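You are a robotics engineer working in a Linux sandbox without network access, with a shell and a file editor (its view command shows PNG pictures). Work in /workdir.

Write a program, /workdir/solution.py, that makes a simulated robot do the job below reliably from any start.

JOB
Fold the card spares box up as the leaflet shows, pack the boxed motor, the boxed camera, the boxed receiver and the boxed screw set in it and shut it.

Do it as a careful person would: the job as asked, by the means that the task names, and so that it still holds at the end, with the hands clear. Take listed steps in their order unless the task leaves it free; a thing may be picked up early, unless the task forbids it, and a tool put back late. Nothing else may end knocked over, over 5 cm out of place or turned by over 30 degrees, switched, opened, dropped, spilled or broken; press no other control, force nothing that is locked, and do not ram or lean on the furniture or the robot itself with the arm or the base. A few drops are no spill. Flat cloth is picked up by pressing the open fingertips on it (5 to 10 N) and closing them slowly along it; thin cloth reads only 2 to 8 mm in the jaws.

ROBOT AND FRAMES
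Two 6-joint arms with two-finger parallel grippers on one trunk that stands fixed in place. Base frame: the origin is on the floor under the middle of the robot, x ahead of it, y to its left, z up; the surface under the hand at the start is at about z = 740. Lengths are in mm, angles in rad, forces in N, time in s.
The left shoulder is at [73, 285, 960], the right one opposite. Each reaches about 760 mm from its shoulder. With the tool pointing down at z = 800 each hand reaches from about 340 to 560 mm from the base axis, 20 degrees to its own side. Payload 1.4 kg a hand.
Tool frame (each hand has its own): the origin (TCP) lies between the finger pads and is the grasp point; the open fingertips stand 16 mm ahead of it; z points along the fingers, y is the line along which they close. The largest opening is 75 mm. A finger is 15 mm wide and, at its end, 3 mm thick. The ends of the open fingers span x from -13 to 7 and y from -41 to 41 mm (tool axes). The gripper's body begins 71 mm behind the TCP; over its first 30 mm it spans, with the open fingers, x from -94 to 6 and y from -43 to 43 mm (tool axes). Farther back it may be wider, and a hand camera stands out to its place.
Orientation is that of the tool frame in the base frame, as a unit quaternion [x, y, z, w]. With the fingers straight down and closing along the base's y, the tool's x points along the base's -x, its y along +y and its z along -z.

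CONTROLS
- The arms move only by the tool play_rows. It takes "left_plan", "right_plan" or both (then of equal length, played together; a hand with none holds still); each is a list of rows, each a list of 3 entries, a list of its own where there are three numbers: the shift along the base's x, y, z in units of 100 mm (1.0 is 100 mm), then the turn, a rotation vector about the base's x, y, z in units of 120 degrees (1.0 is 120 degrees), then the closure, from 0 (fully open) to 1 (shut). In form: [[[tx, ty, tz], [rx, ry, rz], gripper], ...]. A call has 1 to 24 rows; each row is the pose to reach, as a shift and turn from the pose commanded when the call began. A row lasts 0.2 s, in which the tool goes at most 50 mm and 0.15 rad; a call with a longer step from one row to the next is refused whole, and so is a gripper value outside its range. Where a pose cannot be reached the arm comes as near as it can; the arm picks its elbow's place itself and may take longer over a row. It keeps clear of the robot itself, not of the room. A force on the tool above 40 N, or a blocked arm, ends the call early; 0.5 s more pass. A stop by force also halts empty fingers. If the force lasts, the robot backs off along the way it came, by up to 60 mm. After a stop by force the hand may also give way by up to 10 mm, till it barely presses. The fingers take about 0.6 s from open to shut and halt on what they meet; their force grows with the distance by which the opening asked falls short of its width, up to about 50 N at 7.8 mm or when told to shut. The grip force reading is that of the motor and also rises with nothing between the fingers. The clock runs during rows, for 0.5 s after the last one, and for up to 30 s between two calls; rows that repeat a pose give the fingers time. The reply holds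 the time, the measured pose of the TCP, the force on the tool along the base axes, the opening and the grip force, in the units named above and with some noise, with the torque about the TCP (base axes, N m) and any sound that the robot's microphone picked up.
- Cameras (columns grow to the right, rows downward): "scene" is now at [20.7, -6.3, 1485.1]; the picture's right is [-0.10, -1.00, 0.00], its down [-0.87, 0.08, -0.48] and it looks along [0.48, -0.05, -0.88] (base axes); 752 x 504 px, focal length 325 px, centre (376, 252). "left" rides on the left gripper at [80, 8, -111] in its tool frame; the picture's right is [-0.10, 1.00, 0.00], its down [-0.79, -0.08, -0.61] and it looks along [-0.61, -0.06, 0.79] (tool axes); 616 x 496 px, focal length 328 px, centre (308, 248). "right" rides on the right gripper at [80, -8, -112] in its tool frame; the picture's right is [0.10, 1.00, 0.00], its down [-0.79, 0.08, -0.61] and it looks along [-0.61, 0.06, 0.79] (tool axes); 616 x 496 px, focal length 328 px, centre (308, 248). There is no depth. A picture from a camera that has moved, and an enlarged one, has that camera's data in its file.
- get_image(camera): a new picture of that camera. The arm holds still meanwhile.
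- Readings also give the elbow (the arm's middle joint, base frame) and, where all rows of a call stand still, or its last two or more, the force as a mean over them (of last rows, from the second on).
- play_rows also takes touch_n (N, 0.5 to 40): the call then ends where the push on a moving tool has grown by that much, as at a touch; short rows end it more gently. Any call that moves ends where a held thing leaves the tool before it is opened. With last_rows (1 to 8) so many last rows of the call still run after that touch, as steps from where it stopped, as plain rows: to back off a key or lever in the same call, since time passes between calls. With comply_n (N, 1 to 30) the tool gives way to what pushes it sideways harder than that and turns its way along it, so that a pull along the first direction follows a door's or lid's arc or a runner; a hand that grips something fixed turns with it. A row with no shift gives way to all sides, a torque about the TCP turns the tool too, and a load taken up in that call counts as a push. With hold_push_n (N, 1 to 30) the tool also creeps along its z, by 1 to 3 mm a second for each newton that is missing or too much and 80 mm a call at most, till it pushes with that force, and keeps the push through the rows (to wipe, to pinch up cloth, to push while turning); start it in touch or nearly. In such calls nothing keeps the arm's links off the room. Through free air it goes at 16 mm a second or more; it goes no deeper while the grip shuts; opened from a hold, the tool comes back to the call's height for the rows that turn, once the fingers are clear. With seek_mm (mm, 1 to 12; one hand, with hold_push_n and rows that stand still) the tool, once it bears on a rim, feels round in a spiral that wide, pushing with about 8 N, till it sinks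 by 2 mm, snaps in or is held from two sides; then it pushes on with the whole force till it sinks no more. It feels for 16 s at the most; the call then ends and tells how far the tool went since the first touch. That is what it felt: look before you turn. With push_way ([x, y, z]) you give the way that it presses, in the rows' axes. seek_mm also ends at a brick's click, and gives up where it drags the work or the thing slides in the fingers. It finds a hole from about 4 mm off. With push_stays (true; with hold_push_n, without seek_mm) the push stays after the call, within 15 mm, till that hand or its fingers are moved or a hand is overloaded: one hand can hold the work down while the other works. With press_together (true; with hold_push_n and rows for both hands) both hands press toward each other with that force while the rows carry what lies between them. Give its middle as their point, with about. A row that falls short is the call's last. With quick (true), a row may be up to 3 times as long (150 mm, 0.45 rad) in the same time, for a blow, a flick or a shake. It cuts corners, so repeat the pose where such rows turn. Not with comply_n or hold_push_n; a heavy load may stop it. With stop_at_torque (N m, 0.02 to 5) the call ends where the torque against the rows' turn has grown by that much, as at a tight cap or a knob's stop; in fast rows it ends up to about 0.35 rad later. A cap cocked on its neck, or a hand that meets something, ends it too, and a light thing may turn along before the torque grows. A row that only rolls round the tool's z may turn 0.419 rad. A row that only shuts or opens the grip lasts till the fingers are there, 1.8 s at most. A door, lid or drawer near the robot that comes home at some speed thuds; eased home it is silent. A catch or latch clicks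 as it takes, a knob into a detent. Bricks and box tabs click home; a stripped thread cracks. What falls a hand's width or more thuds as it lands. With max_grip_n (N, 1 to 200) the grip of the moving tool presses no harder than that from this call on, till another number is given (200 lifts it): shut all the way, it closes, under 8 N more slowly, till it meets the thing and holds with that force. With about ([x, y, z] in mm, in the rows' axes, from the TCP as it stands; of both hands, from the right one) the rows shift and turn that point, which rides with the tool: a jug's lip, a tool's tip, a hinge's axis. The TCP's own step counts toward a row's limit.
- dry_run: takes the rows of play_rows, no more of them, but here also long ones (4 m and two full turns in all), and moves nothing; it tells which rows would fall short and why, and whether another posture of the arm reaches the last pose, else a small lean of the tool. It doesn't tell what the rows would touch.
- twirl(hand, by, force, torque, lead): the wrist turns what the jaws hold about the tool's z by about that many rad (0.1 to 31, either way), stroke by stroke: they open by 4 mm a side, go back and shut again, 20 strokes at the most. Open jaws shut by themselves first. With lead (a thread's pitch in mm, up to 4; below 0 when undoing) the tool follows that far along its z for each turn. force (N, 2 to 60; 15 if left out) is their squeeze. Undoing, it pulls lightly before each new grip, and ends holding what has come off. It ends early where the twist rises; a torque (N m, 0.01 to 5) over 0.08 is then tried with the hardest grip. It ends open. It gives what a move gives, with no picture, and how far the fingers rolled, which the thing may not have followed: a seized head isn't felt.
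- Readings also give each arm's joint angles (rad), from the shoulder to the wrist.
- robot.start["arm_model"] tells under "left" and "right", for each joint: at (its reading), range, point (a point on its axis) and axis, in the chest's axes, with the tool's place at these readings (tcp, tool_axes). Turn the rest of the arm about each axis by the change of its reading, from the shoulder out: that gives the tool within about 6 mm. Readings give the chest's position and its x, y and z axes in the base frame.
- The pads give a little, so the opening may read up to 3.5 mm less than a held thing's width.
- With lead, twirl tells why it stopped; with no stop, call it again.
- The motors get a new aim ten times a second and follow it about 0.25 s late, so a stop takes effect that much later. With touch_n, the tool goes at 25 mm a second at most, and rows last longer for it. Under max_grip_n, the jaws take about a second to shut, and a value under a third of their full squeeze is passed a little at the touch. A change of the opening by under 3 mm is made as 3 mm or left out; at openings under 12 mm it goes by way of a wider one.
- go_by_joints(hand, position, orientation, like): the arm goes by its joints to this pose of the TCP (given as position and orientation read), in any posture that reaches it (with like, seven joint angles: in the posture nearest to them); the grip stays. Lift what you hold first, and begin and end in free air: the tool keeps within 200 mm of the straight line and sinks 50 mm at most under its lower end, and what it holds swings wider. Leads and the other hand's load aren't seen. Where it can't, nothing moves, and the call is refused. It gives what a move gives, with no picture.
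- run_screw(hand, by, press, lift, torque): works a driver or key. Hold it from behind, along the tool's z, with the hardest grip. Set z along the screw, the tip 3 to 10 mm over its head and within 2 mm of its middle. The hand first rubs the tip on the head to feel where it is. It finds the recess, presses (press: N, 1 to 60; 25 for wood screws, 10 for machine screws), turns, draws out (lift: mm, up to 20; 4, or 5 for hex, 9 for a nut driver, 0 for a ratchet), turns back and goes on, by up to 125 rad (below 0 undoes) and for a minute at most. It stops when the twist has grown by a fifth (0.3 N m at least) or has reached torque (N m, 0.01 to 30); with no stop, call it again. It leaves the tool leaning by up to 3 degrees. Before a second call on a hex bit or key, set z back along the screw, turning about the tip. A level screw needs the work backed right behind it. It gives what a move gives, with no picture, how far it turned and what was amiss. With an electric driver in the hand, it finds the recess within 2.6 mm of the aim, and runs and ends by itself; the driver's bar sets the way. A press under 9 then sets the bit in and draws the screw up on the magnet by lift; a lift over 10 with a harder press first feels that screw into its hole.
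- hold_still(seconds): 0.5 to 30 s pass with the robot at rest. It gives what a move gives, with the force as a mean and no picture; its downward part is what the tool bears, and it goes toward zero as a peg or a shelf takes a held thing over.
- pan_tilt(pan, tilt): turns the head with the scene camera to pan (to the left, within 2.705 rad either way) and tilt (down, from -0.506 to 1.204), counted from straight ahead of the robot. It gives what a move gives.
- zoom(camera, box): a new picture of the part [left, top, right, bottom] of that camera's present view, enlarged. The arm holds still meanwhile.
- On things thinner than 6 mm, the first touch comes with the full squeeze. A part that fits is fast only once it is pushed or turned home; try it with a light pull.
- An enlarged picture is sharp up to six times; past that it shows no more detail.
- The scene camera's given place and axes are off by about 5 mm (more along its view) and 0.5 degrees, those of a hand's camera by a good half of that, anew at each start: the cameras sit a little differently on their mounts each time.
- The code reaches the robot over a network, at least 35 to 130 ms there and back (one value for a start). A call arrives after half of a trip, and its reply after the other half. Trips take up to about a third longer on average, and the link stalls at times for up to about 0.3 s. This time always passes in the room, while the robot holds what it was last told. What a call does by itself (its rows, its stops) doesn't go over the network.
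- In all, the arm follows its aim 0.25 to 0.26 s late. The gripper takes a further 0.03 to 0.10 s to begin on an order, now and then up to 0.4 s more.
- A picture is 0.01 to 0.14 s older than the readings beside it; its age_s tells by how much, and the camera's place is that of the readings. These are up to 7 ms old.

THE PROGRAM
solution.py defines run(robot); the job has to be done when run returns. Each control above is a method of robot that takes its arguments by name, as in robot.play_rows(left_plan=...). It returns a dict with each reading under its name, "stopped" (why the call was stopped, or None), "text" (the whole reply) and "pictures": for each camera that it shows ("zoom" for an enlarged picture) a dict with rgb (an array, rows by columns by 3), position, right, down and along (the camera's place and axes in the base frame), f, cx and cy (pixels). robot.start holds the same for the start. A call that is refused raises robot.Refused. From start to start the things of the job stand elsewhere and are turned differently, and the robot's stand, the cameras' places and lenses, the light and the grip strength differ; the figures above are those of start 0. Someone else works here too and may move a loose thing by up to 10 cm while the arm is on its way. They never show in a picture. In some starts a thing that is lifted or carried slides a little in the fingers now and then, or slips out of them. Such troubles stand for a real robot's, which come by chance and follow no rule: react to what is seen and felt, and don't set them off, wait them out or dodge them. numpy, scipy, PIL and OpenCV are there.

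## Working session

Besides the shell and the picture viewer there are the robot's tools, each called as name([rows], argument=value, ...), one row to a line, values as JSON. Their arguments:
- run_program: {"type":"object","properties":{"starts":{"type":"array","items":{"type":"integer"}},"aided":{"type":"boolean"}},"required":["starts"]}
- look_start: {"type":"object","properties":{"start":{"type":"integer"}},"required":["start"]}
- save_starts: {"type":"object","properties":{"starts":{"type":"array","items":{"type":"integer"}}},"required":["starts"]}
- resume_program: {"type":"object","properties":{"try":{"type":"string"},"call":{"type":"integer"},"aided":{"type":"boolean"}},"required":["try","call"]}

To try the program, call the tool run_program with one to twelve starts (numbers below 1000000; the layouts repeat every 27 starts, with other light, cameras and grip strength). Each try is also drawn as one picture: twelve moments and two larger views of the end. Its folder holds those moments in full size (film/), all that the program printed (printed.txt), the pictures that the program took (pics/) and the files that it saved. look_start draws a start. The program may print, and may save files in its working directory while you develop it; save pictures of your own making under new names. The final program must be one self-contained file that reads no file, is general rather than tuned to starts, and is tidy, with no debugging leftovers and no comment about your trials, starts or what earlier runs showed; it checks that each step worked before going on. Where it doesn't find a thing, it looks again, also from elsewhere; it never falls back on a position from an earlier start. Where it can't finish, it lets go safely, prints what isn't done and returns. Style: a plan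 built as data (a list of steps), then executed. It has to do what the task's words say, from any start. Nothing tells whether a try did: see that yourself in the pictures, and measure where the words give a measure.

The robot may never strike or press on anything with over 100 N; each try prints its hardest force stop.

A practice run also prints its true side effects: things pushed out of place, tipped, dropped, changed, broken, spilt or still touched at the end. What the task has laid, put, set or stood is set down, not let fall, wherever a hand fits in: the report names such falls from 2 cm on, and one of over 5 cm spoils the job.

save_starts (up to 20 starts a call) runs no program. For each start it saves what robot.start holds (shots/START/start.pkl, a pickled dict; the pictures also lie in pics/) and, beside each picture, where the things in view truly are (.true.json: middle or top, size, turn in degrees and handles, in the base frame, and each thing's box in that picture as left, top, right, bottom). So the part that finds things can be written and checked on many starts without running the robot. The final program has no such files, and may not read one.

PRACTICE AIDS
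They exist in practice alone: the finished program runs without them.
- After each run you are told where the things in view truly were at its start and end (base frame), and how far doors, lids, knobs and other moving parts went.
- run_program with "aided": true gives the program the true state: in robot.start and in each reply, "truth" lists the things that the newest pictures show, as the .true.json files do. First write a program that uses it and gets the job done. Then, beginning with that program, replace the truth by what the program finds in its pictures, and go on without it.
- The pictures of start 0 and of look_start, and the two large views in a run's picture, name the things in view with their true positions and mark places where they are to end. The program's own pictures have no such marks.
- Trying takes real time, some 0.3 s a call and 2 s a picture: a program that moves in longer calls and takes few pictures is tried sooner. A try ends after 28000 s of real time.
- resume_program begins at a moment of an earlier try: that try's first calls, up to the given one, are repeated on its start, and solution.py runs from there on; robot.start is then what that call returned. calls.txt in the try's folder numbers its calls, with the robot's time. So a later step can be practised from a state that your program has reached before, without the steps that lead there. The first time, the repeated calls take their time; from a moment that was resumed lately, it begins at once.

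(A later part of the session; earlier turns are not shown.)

```bash
cd /workdir && cat src/55_lid.py src/70_plan.py
```

```text
def firm_ear(work, hand):
    """Hook a back ear forward and squeeze it against its side, so that it stays clear of the back wall."""
    rig, box, s = work.rig, work.box, SIDE[hand]
    spot = box.at(-35, -50 * s, CARD)
    holder = standing(rig.arm[OTHER[hand]], spot, box.R @ (-s * Y), 25)
    press_down(rig, {OTHER[hand]: contact(spot, holder, (0, 0, 0), 0.0)}, 17)
    lean = max(5.0, 1.25 * reaching_lean(rig.arm[hand], box.at(110, 96 * s, 0)))
    R = box.R @ ry(-rad(lean)) @ frame(-Z, -X)

    def jaws(u, opening):
        return box.at(u + 6 + 31 * np.tan(rad(lean)), 96.5 * s, 14), R, opening

    approach(rig, {hand: jaws(104, 58.0)})
    rig.move({hand: [jaws(42, 58.0)]}, 50, rest=1)
    rig.move({hand: [jaws(42, 13.0)]}, rest=5)
    work.see("ear")
    rig.move({hand: [jaws(42, 58.0), jaws(42, 58.0), jaws(85, 58.0)]}, 60)
    let_up(rig, HANDS, 60)
    work.box = box.folded(hand + " back ear", 88)


def handle(box, grasp, push=0.0):
    """The right hand's pose on the front wall; grasp is its place along the wall, its lean and its height."""
    R = box.placing("base")[0] @ rx(rad(grasp[1])) @ frame(-Z, -Y)
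    return box.at(-73, grasp[0], grasp[2]), R, 0.0, -push * Z


def take_box(work, grasp):
    rig, box, work.grasp = work.rig, work.box, grasp
    pose = (*handle(box, grasp)[:2], 40.0)
    approach(rig, {"right": drawn_back(pose, 50)})
    rig.move({"right": [pose]}, 50)
    rig.move({"right": [(*pose[:2], 0.0)]}, rest=4)
    check_grip(rig, "right", "front wall", 5.0, 13.0)


def carry_box(work, place, pitch=0.0):
    path = way_to(work.box, *work.place(place))
    work.box = path[-1].pitched(pitch)
    work.rig.move({"right": [lifted(handle(b.pitched(2), work.grasp), 3) for b in path] + [handle(work.box, work.grasp, 4)]}, 50, rest=2)


def leave_box(work, place=None):
    park(work.rig, ["left"])
    if place:
        carry_box(work, place)
    let_go(work, "right", 40.0, 30)


def bring_box(work, grasp, place, pitch=0.0):
    """Take the box by its front wall, carry it to a place and look at it there."""
    if slack(work.rig.arm["right"].joints(*handle(work.box, grasp)[:2])) < 0.05:
        take_box(work, (-12, 30, 17))
        leave_box(work, "middle")
        work.look()
    take_box(work, grasp)
    carry_box(work, place, pitch)
    work.look(held=True)


def take_flap(work, panel, grip, slope, width=38.0):
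    """Pinch a flap with the left hand; the closing jaws bend it up to slope."""
    rig, box = work.rig, work.box
    along, radius, skew, side = grip
    start, depth = box.folds[panel], width - radius
    _, out, _, normal = box.folded(panel, slope).crease(panel)
    R = box.folded(panel, slope).pinch(panel, *grip)[1]

    def jaws(angle, opening=None, back=0.0):
        edge = box.folded(panel, angle).pinch(panel, along, width + back, skew, side)[0]
        opening = depth * np.tan(rad(slope - angle)) + CARD if opening is None else opening
        return edge - depth * out + (opening - CARD) / 2 * normal, R, opening

    approach(rig, {"left": jaws(start, 46.0, 32)}, max(SAFE_HEIGHT, jaws(start)[0][2] + 25))
    rig.move({"left": [jaws(start, 46.0, 2)]}, 40, rest=1)
    work.see("under " + panel)
    midway = jaws((start + slope) / 2)
    rig.move({"left": [(*midway[:2], 34.0)]}, 30, rest=1)
    rig.move({"left": [(*midway[:2], 0.0)]}, rest=5)
    check_grip(rig, "left", panel)
    work.box = box.folded(panel, slope)


def bend(work, panel, grip, *stages):
    """Lead the pinched flap through stages of (its own angle, the back wall's, the lid's); the right hand lays the box flat."""
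    box = work.box
    knots = np.array([(box.folds[panel], box.folds["back wall"], box.folds["lid"], box.pitch), *[(*s, 0) for s in stages]], float)
    steps = np.concatenate([np.linspace(a, b, 2 + int(np.abs(b - a).max() / 8)) for a, b in zip(knots, knots[1:])])
    boxes = [box.folded(panel, a).folded("back wall", b).folded("lid", c).pitched(d) for a, b, c, d in steps]
    work.rig.move({"left": [(*b.pinch(panel, *grip), 0.0, b.crease("lid")[1] - 2 * Z * (b.folds["back wall"] < 6)) for b in boxes],
                   "right": [handle(b, work.grasp, 5) for b in boxes]}, 70, rest=2)
    work.box = boxes[-1]


def raise_lid(work, place, pitch, edge, then=None):
    """With the box tipped, put a finger under the lid's left edge; level the box and push back wall and lid upright."""
    bring_box(work, (-42, 41, 17), place, max(0.0, pitch - work.box.folds["back wall"] / 3))
    rig, box = work.rig, work.box

    def pin(there, force, gap=0.0):
        slope = rad(there.pitch + there.folds["back wall"] + there.folds["lid"])
        R = box.R @ rz(rad(14)) @ rx(-rad(48)) @ frame(-Z, -Y)
        normal = there.crease("lid")[3]
        spot = (FINGER_EDGE, 6.5 * min(1, 2 * slope) * np.sign(R[:, 1] @ -box.R[:, 0]), -30)
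        return contact(there.at(190, edge, -gap, "lid"), R, spot, 0.0, force * normal)

    def state(pitch, back, lid):
        return box.pitched(pitch).folded("back wall", back).folded("lid", lid)

    under = pin(box, 0, 14)
    approach(rig, {"left": (under[0] + 37 * box.R[:, 1], *under[1:3])}, under[0][2] + 60)
    rig.move({"left": [under]}, 40)
    work.see("under")
    back, lid = box.folds["back wall"], box.folds["lid"]
    stages = [(box, 0.3), (state(box.pitch / 2, back / 2 + 14, lid + 2), 2.9), (state(0, max(32, back + box.pitch), lid + 3), 2.6)]
    rig.move({"left": [pin(*stage) for stage in stages], "right": [handle(b, work.grasp, 5) for b, _ in stages]}, 30)
    work.see("32")
    rig.move({"left": [pin(state(0, back, lid + 3), 2.3) for back in (45, 60, 75, 90)] + [pin(state(0, 90, 22), 3.5)]}, 60, rest=2)
    work.see("upright")
    rig.wait(5)
    rig.move({"left": [pin(state(0, back, 10), force) for back, force in ((80, 1), (65, 0.5), (48, 0), (35, 0))]}, 60)
    pose = rig.goal("left")
    rig.move({"left": [(pose[0] + 37 * box.R[:, 1], *pose[1:3])]}, 80)
    work.box = state(0, 44, lid + 5)
    leave_box(work, then)


def fold_flap(work, panel, grasp, grip, slope, end, times, stays, then=None):
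    folds = work.box.folds
    bring_box(work, grasp, panel, 0.46 * max(0.0, 14 - folds["back wall"] - 0.6 * folds["lid"]))
    take_flap(work, panel, grip, slope)
    work.see("taken")
    bend(work, panel, grip, (80, 3, 1))
    for _ in range(times):
        bend(work, panel, grip, (100, 2, 0), (end, 2, 0))
        if times > 1:
            work.rig.wait(10)
    work.see("far")
    bend(work, panel, grip, (100, 3, 1), (stays, 8, 3))
    let_go(work, "left", 36.0, 24)
    leave_box(work, then)


def touching(box, panel, u, v, R, gap=0.0):
    """Where the shut fingertips are over (u, v) of a panel's outer face when some part of the fingers touches it."""
    turn, _ = box.placing(panel)
    hull = np.array([(x, y * (3 + 0.12 * z + 0.0016 * z * z), -z) for z in range(0, 60, 3) for x in (6, -6 - 0.93 * z)
                     for y in (-1, 1)], float) @ R.T @ turn
    outline = np.array(PANELS[panel][3], np.float32)
    over = [cv2.pointPolygonTest(outline, (u + du, v + dv), False) >= 0 for du, dv, _ in hull]
    return box.at(u, v, -hull[over, 2].max() - gap, panel)


def lid_at(box, lid, tuck=None):
    return box.folded("back wall", 90).folded("lid", lid).folded("tuck", box.folds["tuck"] if tuck is None else tuck)


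def lean_lid(work):
    """Hold the box by its front wall and push the back wall upright and the lid a third of the way over."""
    bring_box(work, (-60, 56, 37), "shutting")
    rig, box = work.rig, work.box

    def pin(back, lid, force=0.0, down=0.0, gap=0.0):
        there, total = box.folded("back wall", back).folded("lid", lid), back + lid
        R = box.R @ rz(rad(np.interp(total, (80, 112), (14, 0)))) @ rx(-rad(np.interp(total, (95, 148), (48, 33)))) @ frame(-Z, -Y)
        _, out, _, normal = there.crease("lid")
        return touching(there, "lid", 248, np.interp(total, (70, 105), (68, 45)), R, gap), R, 0.0, force * normal - down * out

    back, lid = box.folds["back wall"], box.folds["lid"]
    behind = pin(back, lid, gap=12)
    approach(rig, {"left": (behind[0] + 50 * box.R[:, 1], *behind[1:3])}, behind[0][2] + 50)
    rig.move({"left": [behind]}, 50)
    rig.move({"left": [pin(back, lid, 0.2), pin(60, lid + 2, 0.7), pin(75, lid + 4, 1.2), pin(90, lid + 5, 1.7), pin(90, 20, 2.3, 0.5),
                       pin(90, 30, 2.1, 1.2)]}, 60, rest=1)
    work.see("120")
    let_go(work, "right", 24.0, 45)
    work.box = lid_at(box, 28)


def on_lid(box, lid, down, forward=0.0, gap=-3.0):
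    """The left hand's open fingertips on the lid, one at its crease: the hand's slope sets the lid's."""
    there = lid_at(box, lid)
    R = there.placing("lid")[0] @ ry(np.pi) @ rx(-rad(30)) @ frame(-Z, Y)
    return contact(there.at(170.5, 4, -gap, "lid"), R, (FINGER_EDGE, 0, 0), FULL_OPENING, box.R @ vec(-forward, 0, -down))


def lower_lid(work):
    """The right hand draws the lid down by its tuck, then the left one holds it there."""
    rig, box = work.rig, work.box
    start, loose = box.folds["back wall"] + box.folds["lid"] - 90, box.folds["tuck"]

    def thumb(lid, tuck, closing=0.0, gap=0.0):
        """On the tuck's outer face, pushing so as to bend it to this angle and to shut the lid with that moment."""
        there = lid_at(box, lid, tuck)
        levers = [np.cross(there.crease(panel)[2], there.at(287, 0, 0, "tuck") - there.crease(panel)[0]) for panel in ("tuck", "lid")]
        R = box.R @ ry(-rad(np.interp(lid, (30, 68), (20, 12)))) @ rx(rad(38)) @ frame(-Z, -Y)
        return contact(there.at(287, -24, -gap, "tuck"), R, leading_spot(R, there.crease("tuck")[3], 0), 0.0,
                       np.linalg.pinv(levers) @ vec(3.8 * (tuck - loose), closing))

    above = thumb(start, loose, 0, 20)
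    rig.travel({"right": (above[0] + box.R @ vec(-10, -15, 10), *above[1:3])})
    rig.move({"right": [above, thumb(start, loose), thumb(start + 4, loose + 9, 200)]}, 30, rest=1)
    work.see("thumb")
    rig.move({"left": [lifted(drawn_back(rig.goal("left"), 25), 15)]}, 60)
    rig.move({"right": [thumb(lid, loose + 10, 210) for lid in np.linspace(start + 4, 67, 4)]}, 40)
    work.see("alone")
    rig.travel({"left": lifted(on_lid(box, 85, 0), 85)})
    rig.move({"left": [on_lid(box, 68, 0, 0, 14)]}, 80)
    rig.move({"left": [on_lid(box, 68, force) for force in (0, 0, 1, 2.5, 4, 5, 6)],
              "right": [thumb(67, loose + 10, closing) for closing in (200, 190, 170, 150, 120, 90, 60)]}, 30, rest=1)
    work.see("backed")
    rig.move({"right": [thumb(68, loose, 0, 14)]}, 30)
    work.box = lid_at(box, 69)
    work.see("held")


def tuck_in(work):
    """Sweep the tuck in with the flat of a finger, and shut the lid past it."""
    rig, box = work.rig, work.box

    def paddle(u, w, lean, push):
        R = box.R @ ry(-rad(lean)) @ rx(rad(38)) @ frame(-Z, -Y)
        return box.at(u, 8, w), R, 0.0, box.R @ vec(push, 0, 0)

    rig.move({"right": [paddle(-106, 84, -4, 0), paddle(-104, 61, -6, 0)]}, 50, rest=1)
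    work.see("before")
    for stage in [(-92, 61, -6, 0.5), (-84, 61, -3, 2.5), (-74, 61, 5, 4.5), (-62, 61, 16, 6.5)]:
        rig.move({"left": [on_lid(box, 68, 6 + 0.4 * stage[3], 0.9 * stage[3])], "right": [paddle(*stage)]}, 20, rest=1)
        work.see("sweep")
    rig.move({"left": [on_lid(box, 76, 13, 6), on_lid(box, 83, 16, 5)], "right": [paddle(-65, 60, 18, 6), paddle(-70, 58, 20, 5)]}, 15, rest=2)
    work.see("in")
    free = paddle(-82, 64, 20, 0)
    rig.move({"left": [on_lid(box, 83, 16, 1), on_lid(box, 83, 16)], "right": [free, drawn_back(free, 30)]}, 30)
    work.see("off")
    rig.move({"left": [on_lid(box, 89, 16)]}, 15, rest=2)
    work.see("home")
    rig.wait(15)
    let_up(rig, HANDS, 80)
    work.box = lid_at(box, 90, 90)


def press_home(work):
    """Press on the front wall over both tabs, which seats them fully."""
    rig, box = work.rig, work.box
    press_down(rig, {hand: (box.at(-73, 62 * s, 49), box.R @ rx(-s * rad(29)) @ frame(-Z, s * Y), 6.0) for hand, s in SIDE.items()}, 20)
    rig.wait(3)
    work.see("pressed")
    let_up(rig, HANDS, 60)


def shut_lid(work):
    lean_lid(work)
    work.look(held=True)
    work.mark("leant")
    lower_lid(work)
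    work.mark("low")
    tuck_in(work)


# ---------------------------------------------------------------- packing

# Part: (length, width, height), and its place in the box.
PARTS = {
    "boxed receiver": ((54, 34, 20), (33, 38)),
    "boxed screw set": ((48, 34, 22), (33, -36)),
    "boxed motor": ((44, 44, 30), (-22, 38)),
    "boxed camera": ((52, 38, 28), (-22, -36)),
}


def pack(work, name):
    rig, box = work.rig, work.box
    (_, width, height), place = PARTS[name]
    foot, yaw = work.find_part(name)

    def jaws(point, heading, opening):
        return point + 9 * Z, rz(heading) @ rx(rad(28)) @ frame(-Z, -Y), opening

    there, low = jaws(foot, yaw, width + 24.0), jaws(box.at(*place, CARD - 2), box.heading, 0.0)
    approach(rig, {"right": lifted(there, 40)}, TABLE + 90)
    rig.move({"right": [there]}, 40)
    rig.move({"right": [(*there[:2], 0.0)]}, rest=7, max_grip_n=18)
    check_grip(rig, "right", name, width - 6, width + 3)
    beside = jaws(box.at(min(place[0], 10), -135, 58), box.heading, 0.0)
    rig.move({"right": [lifted((*there[:2], 0.0), 56), beside, lifted(low, 59)]}, 100, rest=1)
    rig.move({"right": [low]}, 35, rest=1)
    rig.move({"right": [(*low[:2], width + 12.0)]}, rest=3, max_grip_n=200)
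    rig.move({"right": [lifted((*low[:2], width + 12.0), 70)]}, 80)


# ---------------------------------------------------------------- the plan

def places(tray):
    """Where each part of the job is done: the box's middle and its heading."""
    ahead, near, side = tray.middle[0] + 50, tray.middle[0] - 92, tray.left_rim()

    def fixed(x, y, heading):
        return vec(x, y), rad(heading)

    def turned(x, y, turn):
        """The heading counts from the left arm's line of reach."""
        return vec(x, y), np.arctan2(y - 300, x - 60) + rad(turn)

    return {
        "flat": fixed(np.clip(ahead, 360, 395), side + 168, -8),
        "one side up": turned(np.clip(ahead, 365, 395), max(side + 218, 135), 15),
        "folding": fixed(388, side + 150, -8),
        "first raise": fixed(max(near, 368), side + 137, -4),
        "tuck": turned(max(near, 325), side + 155, 85),
        "right wing": turned(max(near, 352), 248, -2),
        "left wing": turned(max(near, 350), max(side + 180, 135), 24),
        "second raise": fixed(max(near, 355), side + 145, -8),
        "packing": fixed(max(near, 340), side + 145, -15),
        "shutting": turned(max(near, 365), side + 160, 35),
        "middle": turned(max(near, 345), side + 240, 15),
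    }


def lies_at(place):
    def done(work):
        middle, heading = work.place(place)
        return norm(work.box.middle - middle) < 16 and abs(deg(work.box.heading - heading)) < 6
    return done


def folded(**least):
    return lambda work: all(work.box.folds[panel.replace("_", " ")] >= angle for panel, angle in least.items())


def packed(name):
    return lambda work: work.is_packed(name)


Step = namedtuple("Step", "name action arguments done")

PLAN = [
    Step("lay the blank straight", lay_blank, (), lies_at("flat")),
    Step("fold the left side up", fold_side, ("left side", (20, 20, -28, -1), "one side up"), folded(left_side=72)),
    Step("fold the right side up", fold_side, ("right side", (0, 22, 33, 1), "folding"), folded(right_side=72)),
    Step("fold the left front ear in", fold_ear, ("left", "front"), folded(left_front_ear=58)),
    Step("fold the right front ear in", fold_ear, ("right", "front"), folded(right_front_ear=58)),
    Step("fold the left back ear in", fold_ear, ("left", "back"), folded(left_back_ear=58)),
    Step("fold the right back ear in", fold_ear, ("right", "back"), folded(right_back_ear=58)),
    Step("set the box back in place", set_back, ("right side", (0, 22, 33, 1), "folding"), lies_at("folding")),
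    Step("raise the front wall", raise_front, (), folded(front_wall=35)),
    Step("set the sides upright", straighten_sides, (), folded(left_side=83, right_side=83)),
    Step("roll the inner wall over", roll_front, (), folded(front_wall=85, wall_top=65, inner_wall=85)),
    Step("firm the left back ear", firm_ear, ("left",), folded(left_back_ear=84)),
    Step("firm the right back ear", firm_ear, ("right",), folded(right_back_ear=84)),
    Step("raise the back wall and lid", raise_lid, ("first raise", 18, 129.8), folded(back_wall=30)),
    Step("fold the tuck in", fold_flap, ("tuck", (-12, 30, 17), (58, 20, -40, -1), 25, 108, 1, 62, "middle"), folded(tuck=45)),
    Step("fold the right wing in", fold_flap, ("right wing", (-58, 56, 36), (22, 20, 20, 1), 50, 150, 2, 88), folded(right_wing=82)),
    Step("fold the left wing in", fold_flap, ("left wing", (-40, 38, 17), (0, 20, -28, -1), 50, 150, 2, 88), folded(left_wing=82)),
    Step("stand the lid up again", raise_lid, ("second raise", 13, 93.2, "packing"), folded(back_wall=30)),
    *[Step("pack the " + name, pack, (name,), packed(name)) for name in PARTS],
    Step("shut the lid", shut_lid, (), folded(back_wall=82, lid=84)),
    Step("press the front wall home", press_home, (), folded(wall_top=85)),
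]


def retreat(rig):
    """Open both hands where they are, draw them back and park them."""
    for _ in range(3):
        try:
            for hand in HANDS:
                pose = rig.goal(hand)
                if pose[0][2] < TABLE + 200:
                    if 1 < rig.arm[hand].width < 60 and rig.arm[hand].grip > 8:
                        pose = (*pose[:2], min(FULL_OPENING, rig.arm[hand].width + 22))
                    rig.move({hand: [pose[:3]] * 3 + [drawn_back(pose, 30), lifted(drawn_back(pose, 30), 60)]}, 60, max_grip_n=200)
            park(rig)
            return
        except Stopped:
            pass


def execute(work, plan, tries=3):
    """Do the steps in order, checking each one; returns those that are not done."""
    for index, step in enumerate(plan):
        for attempt in range(tries + 1):
            if step.done(work):
                break
            if attempt == tries:
                return plan[index:]
            try:
                work.mark(step.name + " %d" % attempt)
                step.action(work, *step.arguments)
                park(work.rig)
            except Failed as trouble:
                print("%s: %s" % (step.name, trouble))
                dbg("FAILED", step.name, trouble)
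                retreat(work.rig)
            work.look()
    return []
```

```bash
cd /workdir && cat src/30_vision.py src/40_calib.py; cat dev/x.py dev/p.py dev/e3.py dev/e4.py; cat dev/go dev/oo dev/dbg.py
```

```text
# ---------------------------------------------------------------- seeing the flat blank

HALF_OUTLINE = [
    (303, 76.3), (265.5, 87.6), (265.5, 93.2), (259, 93.2), (245, 129.8), (169.3, 129.8), (152, 120.8),
    (139, 111), (130, 100), (128, 93.2), (122.7, 93.2), (122.7, 97.2), (73.3, 97.2), (73.3, 100.2),
    (126.2, 100.2), (126.2, 130.3), (106.5, 140.3), (73.3, 140.3), (73.3, 142.1), (-73.3, 142.1),
    (-73.3, 140.3), (-112.5, 140.3), (-132.7, 130.3), (-132.7, 100.2), (-73.3, 100.2), (-73.3, 98.3),
    (-123, 98.3), (-123, 94.4), (-172.4, 91.4), (-172.4, 71), (-175.4, 69.5), (-175.4, 37.5), (-172.4, 36)]
OUTLINE = np.array(HALF_OUTLINE + [(u, -v) for u, v in HALF_OUTLINE[::-1]])


class Camera:
    """A picture with the pinhole that took it; the columns of R are right, down and along."""

    def __init__(self, rgb, p, R, f, centre):
        self.rgb, self.p, self.R, self.f, self.centre = rgb, p, R, f, centre

    @classmethod
    def of(cls, picture):
        axes = np.column_stack([picture["right"], picture["down"], picture["along"]])
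        return cls(np.asarray(picture["rgb"]), np.array(picture["position"], float), expm(logm(axes)),
                   float(picture["f"]), vec(picture["cx"], picture["cy"]))

    def placed(self, p, R):
        return Camera(self.rgb, p, R, self.f, self.centre)

    def nudged(self, x):
        return self.placed(self.p + x[3:], expm(x[:3]) @ self.R)

    def project(self, points):
        local = (points - self.p) @ self.R
        return self.centre + self.f * local[..., :2] / np.maximum(local[..., 2:], 1.0)

    def plan_view(self, image, corner, size, scale, z):
        """The image as seen from above on the level z; rows run along x, columns along y."""
        x, y = np.meshgrid(*(c + np.arange(0, s, scale) for c, s in zip(corner, size)), indexing="ij")
        pixels = self.project(np.stack([x, y, np.full(x.shape, z)], -1)).astype(np.float32) - 0.5
        return cv2.remap(image, pixels[..., 0], pixels[..., 1], cv2.INTER_LINEAR, borderMode=cv2.BORDER_REPLICATE)

    def blocked(self):
        """Where the picture shows the black hands, with a margin."""
        value = cv2.blur(self.rgb.max(2), (3, 3))
        dark = (value < 0.36 * np.percentile(value, 97)).astype(np.uint8)
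        return cv2.dilate(cv2.morphologyEx(dark, cv2.MORPH_OPEN, np.ones((7, 7))), np.ones((9, 9)))


def sample(image, pixels, order=1, outside=0.0):
    return map_coordinates(image, [pixels[..., 1] - 0.5, pixels[..., 0] - 0.5], order=order, cval=outside)


def outline_points(middle, angle):
    """Points along the flat blank's rim, their outward normals, and which of them face a slit."""
    points, normals = [], []
    for a, b in zip(OUTLINE, np.roll(OUTLINE, -1, 0)):
        length = norm(b - a)
        along = (b - a) / length
        for t in np.linspace(1.5, length - 1.5, int(length / 3) if length > 8 else 0):
            points.append([*(a + t * along), CARD])
            normals.append([along[1], -along[0], 0])
    points, normals = np.array(points), np.array(normals)
    slit = (np.abs(np.abs(points[:, 1]) - 99) < 2.5) & (np.abs(normals[:, 1]) > 0.99)
    return points @ rz(angle).T + vec(*middle, TABLE), normals @ rz(angle).T, slit


def image_normals(camera, points, tangents, outward):
    pixels = camera.project(points)
    t = camera.project(points + tangents) - pixels
    n = np.stack([t[:, 1], -t[:, 0]], 1) / np.maximum(np.linalg.norm(t, axis=1), 1e-9)[:, None]
    return pixels, n * np.sign(np.sum(n * (camera.project(points + outward) - pixels), 1))[:, None]


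def find_edges(image, blocked, pixels, normals, reach, least):
    """Offset along each normal to the steepest fall in brightness, and whether there is one."""
    steps = np.arange(-reach, reach + 0.1, 0.5)
    spots = pixels[:, None] + normals[:, None] * steps[None, :, None]
    fall = -np.gradient(sample(image, spots), axis=1) * (1 - sample(blocked, spots, 0, 1))
    fall[:, [0, -1]] = 0
    row, best = np.arange(len(pixels)), np.clip(fall.argmax(1), 1, len(steps) - 2)
    a, b, c = fall[row, best - 1], fall[row, best], fall[row, best + 1]
    offset = steps[best] + 0.25 * np.clip((a - c) / (a - 2 * b + c - 1e-9), -2, 2)
    return offset, (b > least) & (a > 0) & (c > 0)


def robust_step(jacobian, offsets, prior, wide, narrow):
    """Least squares that gives outliers less and less say; also the information matrix."""
    x = np.zeros(jacobian.shape[1])
    for scale in np.geomspace(wide, narrow, 8):
        weight = (1 + ((offsets - jacobian @ x) / scale) ** 2) ** -1.5
        information = jacobian.T @ (jacobian * weight[:, None]) + prior
        x = np.linalg.solve(information, jacobian.T @ (weight * offsets))
    return x, information


def log_blue(camera, blur):
    return cv2.GaussianBlur(np.log(camera.rgb[..., 2].astype(np.float32) + 15), (0, 0), blur)


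def search_blank(camera):
    """Rough middle and heading of the flat blank in a picture of the scene camera."""
    scale, corner, half = 3.0, vec(-120, -560), 112
    view = camera.plan_view(log_blue(camera, 1.0), corner, (1110, 1350), scale, TABLE + CARD)
    view = np.clip(view, np.percentile(view, 99) - 0.75, None)
    best = (-np.inf, None, None)
    for angle in rad(np.arange(-60, 61, 2.5)):
        inside = np.zeros((2 * half + 1, 2 * half + 1), np.float32)
        polygon = OUTLINE @ rz(angle)[:2, :2].T / scale + half
        cv2.fillPoly(inside, [np.round(polygon[:, ::-1]).astype(np.int32)], 1)
        template = inside - cv2.GaussianBlur(inside, (0, 0), 4)
        _, score, _, (col, row) = cv2.minMaxLoc(cv2.matchTemplate(view, template, cv2.TM_CCORR))
        if score > best[0]:
            best = (score, corner + scale * vec(row + half, col + half), angle)
    return best[1:]


def search_camera(camera, pivot, middle, angle):
    """Rough pose of a hand camera that may be turned by some degrees about the fingertips."""
    points, normals, slit = outline_points(middle, angle)
    points, normals = points[~slit][::3], normals[~slit][::3]
    image, blocked = log_blue(camera, 1.5), camera.blocked()
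    random = np.random.default_rng(0)
    mean, spread = np.zeros(6), np.diag(np.r_[rad([4.5, 4.5, 3]), 8, 8, 6] ** 2)

    def candidate(x):
        return camera.placed(pivot + expm(x[:3]) @ (camera.p - pivot) + x[3:], expm(x[:3]) @ camera.R)

    for gap in (14, 10, 7, 5, 3.5):
        pairs = np.array([points - gap * normals, points + gap * normals])
        tried = random.multivariate_normal(mean, spread, 1200)
        pixels = np.array([candidate(x).project(pairs) for x in tried])
        value, seen = sample(image, pixels, 0), sample(blocked, pixels, 0, 1).max(1) == 0
        score = np.sum(seen * (np.clip(value[:, 0] - value[:, 1], 0, 0.35) - 0.1), 1)
        elite = tried[np.argsort(-score)[:40]]
        mean, spread = elite.mean(0), 1.5 * np.cov(elite.T)
    return candidate(mean)


def fit_camera(camera, middle, angle, reaches=(14, 9, 6, 4, 3, 3)):
    """Camera pose that lays the blank's rim on its edges, its covariance and the count of hits."""
    points, normals, slit = outline_points(middle, angle)
    tangents, blocked = np.cross(Z, normals), camera.blocked()
    coarse = log_blue(camera, 2.0)
    fine = cv2.GaussianBlur(camera.rgb[..., 2].astype(np.float32), (0, 0), 0.7)
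    probes = np.diag([1e-4] * 3 + [1e-2] * 3)
    for reach in reaches:
        pixels, n = image_normals(camera, points, tangents, normals)
        if reach > 6:
            offsets, found = find_edges(coarse, blocked, pixels, n, reach, 0.015)
            found &= ~slit
        else:
            offsets, found = find_edges(fine, blocked, pixels, n, reach, 4.0)
        jacobian = np.stack([np.sum((camera.nudged(d).project(points) - pixels) * n, 1) / d.sum() for d in probes], 1)
        x, information = robust_step(jacobian[found], offsets[found], np.diag([1.0] * 3 + [1e-3] * 3),
                                     reach / 2, max(reach / 15, 0.4))
        camera = camera.nudged(x)
    hits = int(np.sum(np.abs(offsets - jacobian @ x)[found] < 0.6))
    return camera, np.linalg.inv(information), hits


# ---------------------------------------------------------------- finding the blank, calibrating the arms

# Wrist pitch, swing and roll (degrees) of the views from which a hand looks at the blank.
CALIBRATION_VIEWS = [(85, 0, 0), (75, 25, 60), (55, -15, 100), (95, -25, 45), (60, 0, 0), (95, 25, -45),
                     (55, 15, -100), (75, -25, -60), (90, 0, -90), (70, 20, 0), (90, 0, 90), (70, -20, 0)]


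def rest_pose(hand):
    return vec(300, 345 * SIDE[hand], 985), ry(rad(-12)) @ DOWN, 0.0


def park(rig, hands=HANDS):
    rig.travel({hand: rest_pose(hand) for hand in hands})


def blank_corners(middle, angle, margin=25):
    grown = OUTLINE + margin * np.sign(OUTLINE)
    return np.c_[grown, np.zeros(len(grown))] @ rz(angle).T + vec(*middle, TABLE)


def find_blank(rig):
    """Middle and heading of the flat blank; levels the scene camera on it."""
    wide = rig.overview([(x, y, TABLE) for x in (120, 820) for y in (-250, 500)])
    middle, angle = search_blank(wide)
    close = rig.overview(blank_corners(middle, angle))
    fitted, _, hits = fit_camera(close, middle, angle)
    if hits < 250:
        return None
    rig.scene = rig.scene.placed(fitted.p, fitted.R)
    return middle, angle


def viewpoint(arm, target, pitch, swing, roll):
    """A pose with these wrist angles from which the hand camera sees target, or None."""
    toward = unit((target - arm.base) * vec(1, 1, 0))
    R = rz(np.arctan2(toward[1], toward[0])) @ ry(rad(pitch)) @ rz(rad(swing)) @ rx(rad(roll)) @ TOOL_AT_ZERO
    sight = R @ arm.mount[1] @ unit([0, -0.22, 1])
    offset = R @ (arm.mount[0] - TCP_TO_TIP)
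    if sight[2] > -0.35:
        return None
    tip = target - sight * (105 + offset[2]) / -sight[2] - offset
    for retreat in range(0, 200, 15):
        if slack(arm.joints(tip - retreat * toward, R)) > 0.15:
            return tip - retreat * toward, R, 0.0
    return None


def fit_arm(arm, views):
    """Adapt the arm's errors to views of (joint readings, camera pose, covariance); their misfits."""
    whiteners = []
    for q, p, _, covariance in views:
        _, _, points, axes = chain(arm.hand, q)
        play = np.c_[axes, np.cross(axes, p - points)].T * rad([0.1, 0.04, 0.05, 0.1, 0.1, 0.1])
        floor = np.diag(np.r_[rad([0.05] * 3), 0.2, 0.2, 0.2] ** 2)
        whiteners.append(np.linalg.inv(np.linalg.cholesky(covariance + play @ play.T + floor)))

    def misfits(x):
        rows = []
        for (q, p, R, _), whitener in zip(views, whiteners):
            lens_p, lens_R = arm.lens(q, arm.ERROR_MEAN + x * arm.ERROR_SPREAD)
            rows.append(whitener @ np.r_[logm(lens_R @ R.T), lens_p - p])
        return np.array(rows)

    x = (arm.error - arm.ERROR_MEAN) / arm.ERROR_SPREAD
    x = least_squares(lambda x: np.r_[misfits(x).ravel(), x], x, loss="soft_l1", f_scale=2.0, max_nfev=15).x
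    arm.error = arm.ERROR_MEAN + x * arm.ERROR_SPREAD
    return np.sqrt(np.mean(misfits(x) ** 2, 1))


def calibrate(rig, hand, middle, angle):
    """Look at the flat blank from several sides to learn where the fingertips truly are."""
    arm, views = rig.arm[hand], []
    target = vec(*middle, TABLE) + rz(angle) @ vec(10, 0, 0)
    for angles in CALIBRATION_VIEWS:
        pose = viewpoint(arm, target, *angles)
        if pose is None:
            continue
        rig.travel({hand: pose})
        camera = rig.look(hand)
        if len(views) < 2:
            camera = search_camera(camera, arm.pose()[0], middle, angle)
        camera, covariance, hits = fit_camera(camera, middle, angle)

        if hits > 110 and np.sqrt(covariance.diagonal()[3:].max()) < 3:
            views.append((arm.q, camera.p, camera.R, covariance))
            misfit = fit_arm(arm, views)
            if len(views) >= 8:
                break
    park(rig, [hand])
    if len(views) < 5 or np.median(misfit) > 2.5:
        raise Failed("the %s hand's camera could not be set against the blank" % hand)
    dbg(hand, "misfit", misfit)


SMOKE = False; SEE = True
def truth_pose(T, n):
    b = T['card spares box']; hd = rad(b['yaw'] + 90)
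    for k in ('front wall', 'back wall'):
        if k in T and T[k]['n'] == n:
            a = T[k]['axis']; h = np.arctan2(a[1], a[0]) + np.pi / 2; h += np.pi * np.round((hd - h) / np.pi); hd = (hd + 2 * h) / 3; break
    return vec(*b['centre'][:2]), hd
def tname(k): return k.replace('lid wing', 'wing').replace('lid flap', 'tuck').replace('lid tuck', 'tuck')
class Work:
    """dev stand-in: state from truth"""
    def __init__(s, rig, st):
        s.rig = rig; s.hands = HANDS; s.grasp = None; s.turn = 0.; s.pivot = vec(364, 94); s.tray = None; s.done = set(); s.step = ''
        if st:
            s.box = Box(st['middle'], st['angle'], st.get('folds'), st.get('pitch', 0.)); s.off = st.get('off')
            for k in ('grasp', 'turn', 'pivot'):
                if k in st: setattr(s, k, st[k])
            s.tray = Tray(st['tray'], st.get('tray_heading', np.arcsin(np.clip(((st['side'] - st['tray'][1]) / 100) ** 2 - 1, 0, 1)) / 2))
    def place(s, name):
        return places(s.tray)[name]
    def mine(s, p): return s.pivot + s.off + rz(s.turn)[:2, :2] @ (vec(*p[:2]) - s.pivot)
    def survey(s):
        park(s.rig); middle, angle = find_blank(s.rig); s.box = Box(middle, angle)
        s.pivot, hd = truth_pose(SPY.T, SPY.n); s.off = middle - s.pivot; s.turn = angle - hd
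        t = SPY.T['order tray']; s.tray = Tray(s.mine(t['centre']), rad(t['yaw'] + 90) + s.turn)
        dbg('blank', middle, float(deg(angle)), 'off', s.off, float(deg(s.turn)), 'tray', s.tray.middle)
    def mark(s, tag):
        s.step = tag; mark(s.rig, tag, middle=s.box.middle, angle=s.box.heading, folds=s.box.folds, pitch=s.box.pitch, off=s.off, grasp=s.grasp, turn=s.turn, pivot=s.pivot, side=s.tray.left_rim(), tray=s.tray.middle, tray_heading=s.tray.heading)
    def loc(s, h):
        p, R = s.rig.arm[h].pose(); b = s.box; z = b.R.T @ R[:, 2]
        return '%s %s l%.0f,%.0f o%.1f F%s' % (h[0].upper(), np.round(b.R.T @ (p - b.at(0, 0, 0))).astype(int), deg(np.arctan2(-z[0], -z[2])), deg(np.arctan2(-z[1], -z[2])), s.rig.arm[h].width, np.round(b.R.T @ s.rig.arm[h].force).astype(int))
    def shot(s, tag):
        SPY.expected = s.box; SPY.tag = tag; SPY.step = s.step
        return s.rig.overview([s.box.at(*uv, 0, k) + d for k in PANELS for uv in PANELS[k][3] for d in (vec(30, 30, 0), vec(-30, -30, 0))])
    def tell(s, tag):
        SPY.show(tag); _OUT[-1] += ' | ' + ' '.join(s.loc(h) for h in s.hands if s.rig.arm[h].pose()[0][2] < 960)
    def see(s, tag=''):
        if SEE and not SMOKE: s.shot(tag); s.tell('  ' + tag)
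    def look(s, held=False):
        s.shot('held' if held else 'look')
        if SMOKE: return
        T = SPY.T; n0 = SPY.n; b = T['card spares box']; m, hd = truth_pose(T, SPY.n); hd += s.turn
        def fresh(): return {tname(k): t['now'] for k, t in T.items() if 'now' in t and t['n'] >= n0}
        for panel in ('lid', 'front wall', 'right side', 'tuck', 'right wing', 'left wing', 'right back ear', 'right front ear'):
            if panel not in fresh():
                m0, out, _, _ = s.box.crease(panel); SPY.tag = 'peek'; s.rig.overview([m0 + 20 * out + d for d in (20 * X, -20 * X)])
        pitch = deg(np.arcsin(np.clip((b['centre'][2] - 741.3) / 78, -1, 1))); pitch = max(pitch, 0) if b['tilt'] > 1 and held else 0
        s.box = Box(s.mine(m) + 78 * (1 - np.cos(rad(pitch))) * vec(np.cos(hd), np.sin(hd)), hd, {**s.box.folds, **fresh()}, pitch)
        for t in T.values():
            if t['n'] >= n0: t['n'] = SPY.n
        SPY.cams[n0 - SPY.n - 1]['truth'] = (s.box.middle, s.box.heading, s.box.folds, s.box.pitch, set(fresh()))
        s.tell('LOOK')
    def find_part(s, name):
        SPY.tag = 'tray'; s.rig.overview([vec(*s.tray.middle, 744) + d for d in (110 * X, -110 * X, 110 * Y, -110 * Y)])
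        t = SPY.T[name]; s.done.add(name)
        return vec(*s.mine(t['centre']), 744), rad(t['yaw'] + 90) + s.turn
    def is_packed(s, name):
        if SMOKE or name not in s.done: return name in s.done
        SPY.tag = 'inside'; s.rig.overview([s.box.at(u, v, 0) for u in (-70, 70) for v in (-90, 90)])
        p = s.box.R.T @ (vec(*s.mine(SPY.T[name]['centre']), SPY.T[name]['centre'][2]) - s.box.at(0, 0, 0)); dbg('   ', name, p, SPY.T[name]['tilt'])
        return abs(p[0]) < 60 and abs(p[1]) < 80 and p[2] < 25
def begin_work(rig):
    w = Work(rig, None); w.survey()
    if not SMOKE:
        for h in HANDS: calibrate(rig, h, w.box.middle, w.box.heading)
    w.look()
    return w
def part(first='', last=None):
    names = [s.name for s in PLAN]; a = [i for i, n in enumerate(names) if first in n][0]; b = [i for i, n in enumerate(names) if last in n][0] if last else 99
    return PLAN[a:b + 1]
def smoke_plan(plan):
    """in the smoke test every step runs once"""
    def once():
        seen = []
        return lambda w: bool(seen) or seen.append(1)
    return [s._replace(done=once()) for s in plan] if SMOKE else plan
def go(w, first='', last=None):
    left = execute(w, smoke_plan(part(first, last))); dbg('LEFT', [s.name for s in left[:1]]); w.mark('end')
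def experiment(rig, st):
    go(begin_work(rig))
def experiment(rig, st):
    go(Work(rig, st), 'shut')
#!/bin/bash
# go EXP [RUN TAG]: build with helpers and smoke test (LAY="0 2 10" for layouts)
cd /workdir; cat dev/x.py dev/p.py $1 > /tmp/e.py; dev/b.sh /tmp/e.py $2 "$3" && python3 dev/smoke.py $LAY
#!/bin/bash
# oo RUN [from-pattern] : compact out.txt
cd /workdir; d=$(ls -d runs/$1* | tail -1)
sed -n "/${2:-.}/,\$p" $d/out.txt | sed 's/^MARK/M/; s/| box/|/; s/ call [0-9]*$//; s/approached as far as the arm can: //' | python3 -c "
import sys,re
last={}
for l in sys.stdin:
    l=l.rstrip()
    def f(m):
        k,v=m.group(1),float(m.group(2)); o=last.get(k)
        if o is not None and abs(o-v)<2.5: return ''
        last[k]=v; return m.group(0)
    print(re.sub(r' +',' ',re.sub(r'\b([A-Za-z]+)=(-?[\d.]+) ?',f,l))[:${3:-200}])"
# ---- dev only
import pickle, base64, zlib, time, traceback
np.set_printoptions(suppress=True, precision=1, linewidth=200)
_OUT = []; ONLY = []
def dbg(*a):
    _OUT.append(' '.join('%.2f' % x if isinstance(x, float) else str(x) for x in a))
class Spy:
    """wraps robot: logs calls, keeps truth"""
    def __init__(s, robot, n0=0):
        s._r = robot; s.start = robot.start; s.Refused = robot.Refused; s.n = n0; s.log = []; s.T = {}; s.cams = []; s.states = {}
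        s._truth(robot.start)
    def _truth(s, r):
        t = r.get('truth') or []
        for a in (t['things'] if isinstance(t, dict) else t): s.T[a['name'].replace('card spares box ', '')] = dict(a, n=s.n)
    def __getattr__(s, name):
        f = getattr(s._r, name)
        def call(**kw):
            r = f(**kw); s.n += 1; s._truth(r)
            extra = [l for l in r['text'].split('\n') if l and not l.startswith(('t:', 'left_', 'right_', 'chest', 'head', 'left joints', 'right joints', 'stops so far'))]
            if extra and name not in ('get_image', 'zoom'): dbg('  #', s.n, ' | '.join(extra)[:260])
            s.log.append(dict({k: v for k, v in r.items() if k not in ('pictures', 'text')}, n=s.n, name=name))
            return r
        return call
    def show(s, tag=''):
        b = s.T.get('card spares box')
        if not b: return
        ab = {'inner wall': 'in', 'wall top': 'top', 'front wall': 'F', 'back wall': 'B', 'left side': 'L', 'right side': 'R', 'lid': 'lid'}
        dbg(s.n, tag, '| box', '%d,%d,%d %d %d' % (*b['centre'], b['yaw'], b['tilt']), '' if b['n'] == s.n else '(old)', ' '.join(('%s=%.1f' if ONLY else '%s=%.0f') % (ab.get(k) or ''.join(w[0] for w in k.split()), t['now']) for k, t in sorted(s.T.items()) if 'now' in t and t['n'] == s.n and abs(t['now']) > .5 and (not ONLY or any(o in k for o in ONLY))))
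def _wrap(name):
    f = getattr(Rig, name)
    def g(self, *a, **k):
        c = f(self, *a, **k)
        SPY.cams.append(dict(n=SPY.n, p=c.p, R=c.R, f=c.f, centre=c.centre, T={k: dict(t) for k, t in SPY.T.items()}, kind=a[0] if name == 'look' else 'scene', tag=SPY.__dict__.get('tag', ''), step=SPY.__dict__.get('step', ''), expected=(lambda b: b and (b.middle, b.heading, b.folds, b.pitch))(SPY.__dict__.get('expected')), q={h: self.arm[h].q for h in HANDS}, width={h: self.arm[h].width for h in HANDS}, error={h: self.arm[h].error for h in HANDS}, goal={h: self.arm[h].goal for h in HANDS}, force={h: self.arm[h].force for h in HANDS}))
        return c
    setattr(Rig, name, g)
_wrap('look'); _wrap('overview')
def mark(rig, tag, **extra):
    SPY.states[tag] = dict(n=SPY.n, arms={h: pickle.loads(pickle.dumps(rig.arm[h].__dict__)) for h in HANDS}, scene=(rig.scene.p, rig.scene.R, rig.scene.f, rig.scene.centre), extra=pickle.loads(pickle.dumps(extra)))
    dbg('MARK', tag, 'call', SPY.n)
def begin(robot):
    global SPY
    if STATE is None:
        SPY = Spy(robot); return Rig(SPY), None
    st = pickle.loads(zlib.decompress(base64.b64decode(STATE)))
    SPY = Spy(robot, st['n']); rig = Rig.__new__(Rig); rig.robot = SPY; rig.heard = []; rig.arm = {}
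    for h in HANDS:
        rig.arm[h] = Arm.__new__(Arm); rig.arm[h].__dict__.update(dict(dict(strained=st['arms'][h]['goal'], push=NO_PUSH, astray=True), **st['arms'][h]))
    rig.scene = Camera(np.zeros((504, 752, 3), np.uint8), *st['scene'])
    return rig, st['extra']
def run(robot):
    rig, st = begin(robot)
    try: experiment(rig, st)
    except Exception: dbg(traceback.format_exc()[-700:]); print('EXC')
    try: SPY.tag = 'end'; rig.overview([(x, y, TABLE) for x in (120, 820) for y in (-250, 500)])
    except Exception: pass
    pickle.dump(dict(log=SPY.log, cams=SPY.cams, states=SPY.states), open('log.pkl', 'wb'))
    open('out.txt', 'w').write('\n'.join(l for l in _OUT if l) + '\n')
```

```bash
cd /workdir; dev/oo 058_start27 'raise the front' 230
```

```text
M raise the front wall 0
202 under | 387,41,772 -96 9 B=4 lfe=71 L=75 rbe=86 rfe=83 R=69 | L [-163 84 5] l2,38 o0.0 F[-1 15 11] R [ -8 -105 66] l-2,-16 o2.2 F[-3 -2 0]
206 rests | 380,35,748 -96 5 R=77 | L [-160 80 5] l1,38 o0.0 F[-1 7 8] R [ -19 -117 128] l-9,-17 o30.2 F[ 0 1 -2]
211 held | 378,33,741 -95 0 F=12 in=2 lbe=86 top=4 | L [-162 78 5] l1,38 o0.0 F[-1 5 -3] R [ -1 -30 0] l-4,-25 o75.0 F[ 0 0 22]
213 35 | 378,33,741 -95 0 F=40 | L [-146 78 35] l-0,38 o0.0 F[-5 8 -4] R [ 0 -30 0] l-4,-25 o75.0 F[ 0 0 23]
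215 70 | 378,32,741 -95 0 F=91 lfe=92 rfe=92 | L [-87 70 82] l-3,34 o0.0 F[-3 1 -3] R [ 0 -30 0] l-4,-25 o75.0 F[ 1 0 23]
217 over | 378,32,741 -95 0 F=97 in=7 lfe=120 L=72 rfe=131 top=11 | L [-80 62 68] l7,26 o0.0 F[-12 0 10] R [ 0 -30 -1] l-4,-25 o75.0 F[ 1 0 21]
226 LOOK | 379,33,741 -96 0 F=52 in=1 lfe=73 rfe=83 top=1 |
M set the sides upright 0
231 upright | 381,33,746 -96 2 F=49 lfe=88 L=92 rfe=88 R=92 | L [-18 100 28] l1,30 o0.0 F[ 1 5 -2] R [ -12 -100 28] l-0,-31 o0.0 F[-2 -6 0]
240 LOOK | 380,32,741 -96 0 lfe=84 L=86 rfe=85 R=88 |
M roll the inner wall over 0
249 113 | 380,32,741 -96 0 F=91 in=11 lfe=91 rfe=90 top=14 | L [-87 20 86] l-5,33 o49.8 F[-7 1 -1] R [ 40 -45 0] l-2,-29 o74.8 F[ 1 -2 23]
251 157 | 381,32,741 -96 0 lfe=94 top=53 | L [-66 18 67] l-4,33 o50.1 F[-4 0 3] R [ 40 -45 0] l-2,-29 o74.8 F[ 0 -2 23]
253 203 | 381,32,741 -96 0 in=14 L=90 top=98 | L [-64 15 36] l-3,34 o47.6 F[1 0 6] R [ 40 -45 0] l-2,-29 o74.8 F[ 0 -2 24]
255 237 | 381,32,741 -96 0 in=45 lfe=90 | L [-66 15 25] l-3,34 o26.9 F[1 2 8] R [ 40 -45 0] l-2,-29 o74.8 F[ 1 -1 23]
259 shut | 381,32,741 -96 0 F=88 in=74 top=88 | L [-70 16 23] l-2,35 o17.1 F[1 0 3] R [ 41 -45 0] l-2,-29 o74.8 F[ 1 -2 24]
262 alone | 389,31,742 -96 0 B=1 in=97 top=74 | L [-63 15 24] l-5,35 o12.6 F[2 1 2]
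264 leant | 389,31,741 -96 0 F=91 in=103 top=77 | L [-69 14 20] l13,35 o12.3 F[ 2 -2 20]
272 LOOK | 382,56,741 -102 0 F=49 in=58 lfe=84 L=86 rfe=85 top=54 |
M roll the inner wall over 1
281 113 | 382,56,741 -102 0 | L [-47 19 99] l-14,34 o50.4 F[-3 -1 1] R [ 41 -45 0] l-2,-30 o74.8 F[ 1 -1 22]
283 157 | 382,56,741 -102 0 | L [-65 29 60] l-5,31 o50.4 F[-3 0 1] R [ 41 -45 0] l-2,-30 o74.8 F[ 2 0 23]
285 203 | 382,56,741 -102 0 F=5 in=62 lfe=71 top=62 | L [-95 29 23] l3,31 o47.6 F[-1 0 4] R [ 41 -45 0] l-2,-30 o74.8 F[ 1 -1 22]
287 237 | 382,56,741 -102 0 in=71 lfe=76 top=67 | L [-104 29 17] l5,31 o29.7 F[-2 5 15] R [ 41 -45 0] l-2,-30 o74.8 F[ 2 1 21]
291 shut | 382,56,741 -102 0 in=48 lfe=56 top=53 | L [-126 28 16] l9,33 o2.8 F[-2 4 7] R [ 41 -46 0] l-2,-30 o74.8 F[ 2 -1 22]
294 alone | 422,45,742 -101 0 F=1 R=83 top=44 | L [-86 20 16] l-0,34 o2.8 F[ 0 1 -1]
296 leant | 408,46,742 -103 0 in=71 top=33 | L [-99 25 14] l19,33 o2.8 F[ 3 -3 16]
304 LOOK | 412,48,741 -105 0 F=14 in=58 lfe=64 top=42 |
M roll the inner wall over 2
313 113 | 412,48,741 -105 0 F=18 top=47 | L [-48 21 99] l-13,33 o49.8 F[-4 0 0] R [ 40 -45 0] l-2,-30 o74.5 F[ 1 0 22]
315 157 | 412,48,741 -105 0 | L [-62 29 60] l-5,31 o49.8 F[-2 -1 1] R [ 40 -45 0] l-2,-30 o74.5 F[ 1 0 21]
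317 203 | 412,48,741 -105 0 F=2 in=48 top=44 | L [-85 30 22] l1,30 o46.8 F[0 0 3] R [ 40 -45 0] l-2,-30 o74.5 F[ 1 0 21]
319 237 | 412,48,741 -105 0 F=5 | L [-84 26 10] l-1,31 o29.1 F[1 0 2] R [ 40 -45 0] l-2,-30 o74.5 F[ 1 0 22]
323 shut | 412,48,741 -105 0 F=14 lfe=95 L=81 | L [-67 20 19] l-3,34 o0.0 F[3 0 1] R [ 40 -45 0] l-2,-30 o74.5 F[ 2 1 20]
326 alone | 412,48,742 -105 0 | L [-68 20 19] l-3,34 o0.0 F[3 1 2]
328 leant | 364,78,742 -113 0 lfe=71 L=86 | L [-139 42 6] l27,31 o0.0 F[ 3 -2 8]
336 LOOK | 391,61,741 -113 0 |
LEFT ['roll the inner wall over']
M end
```

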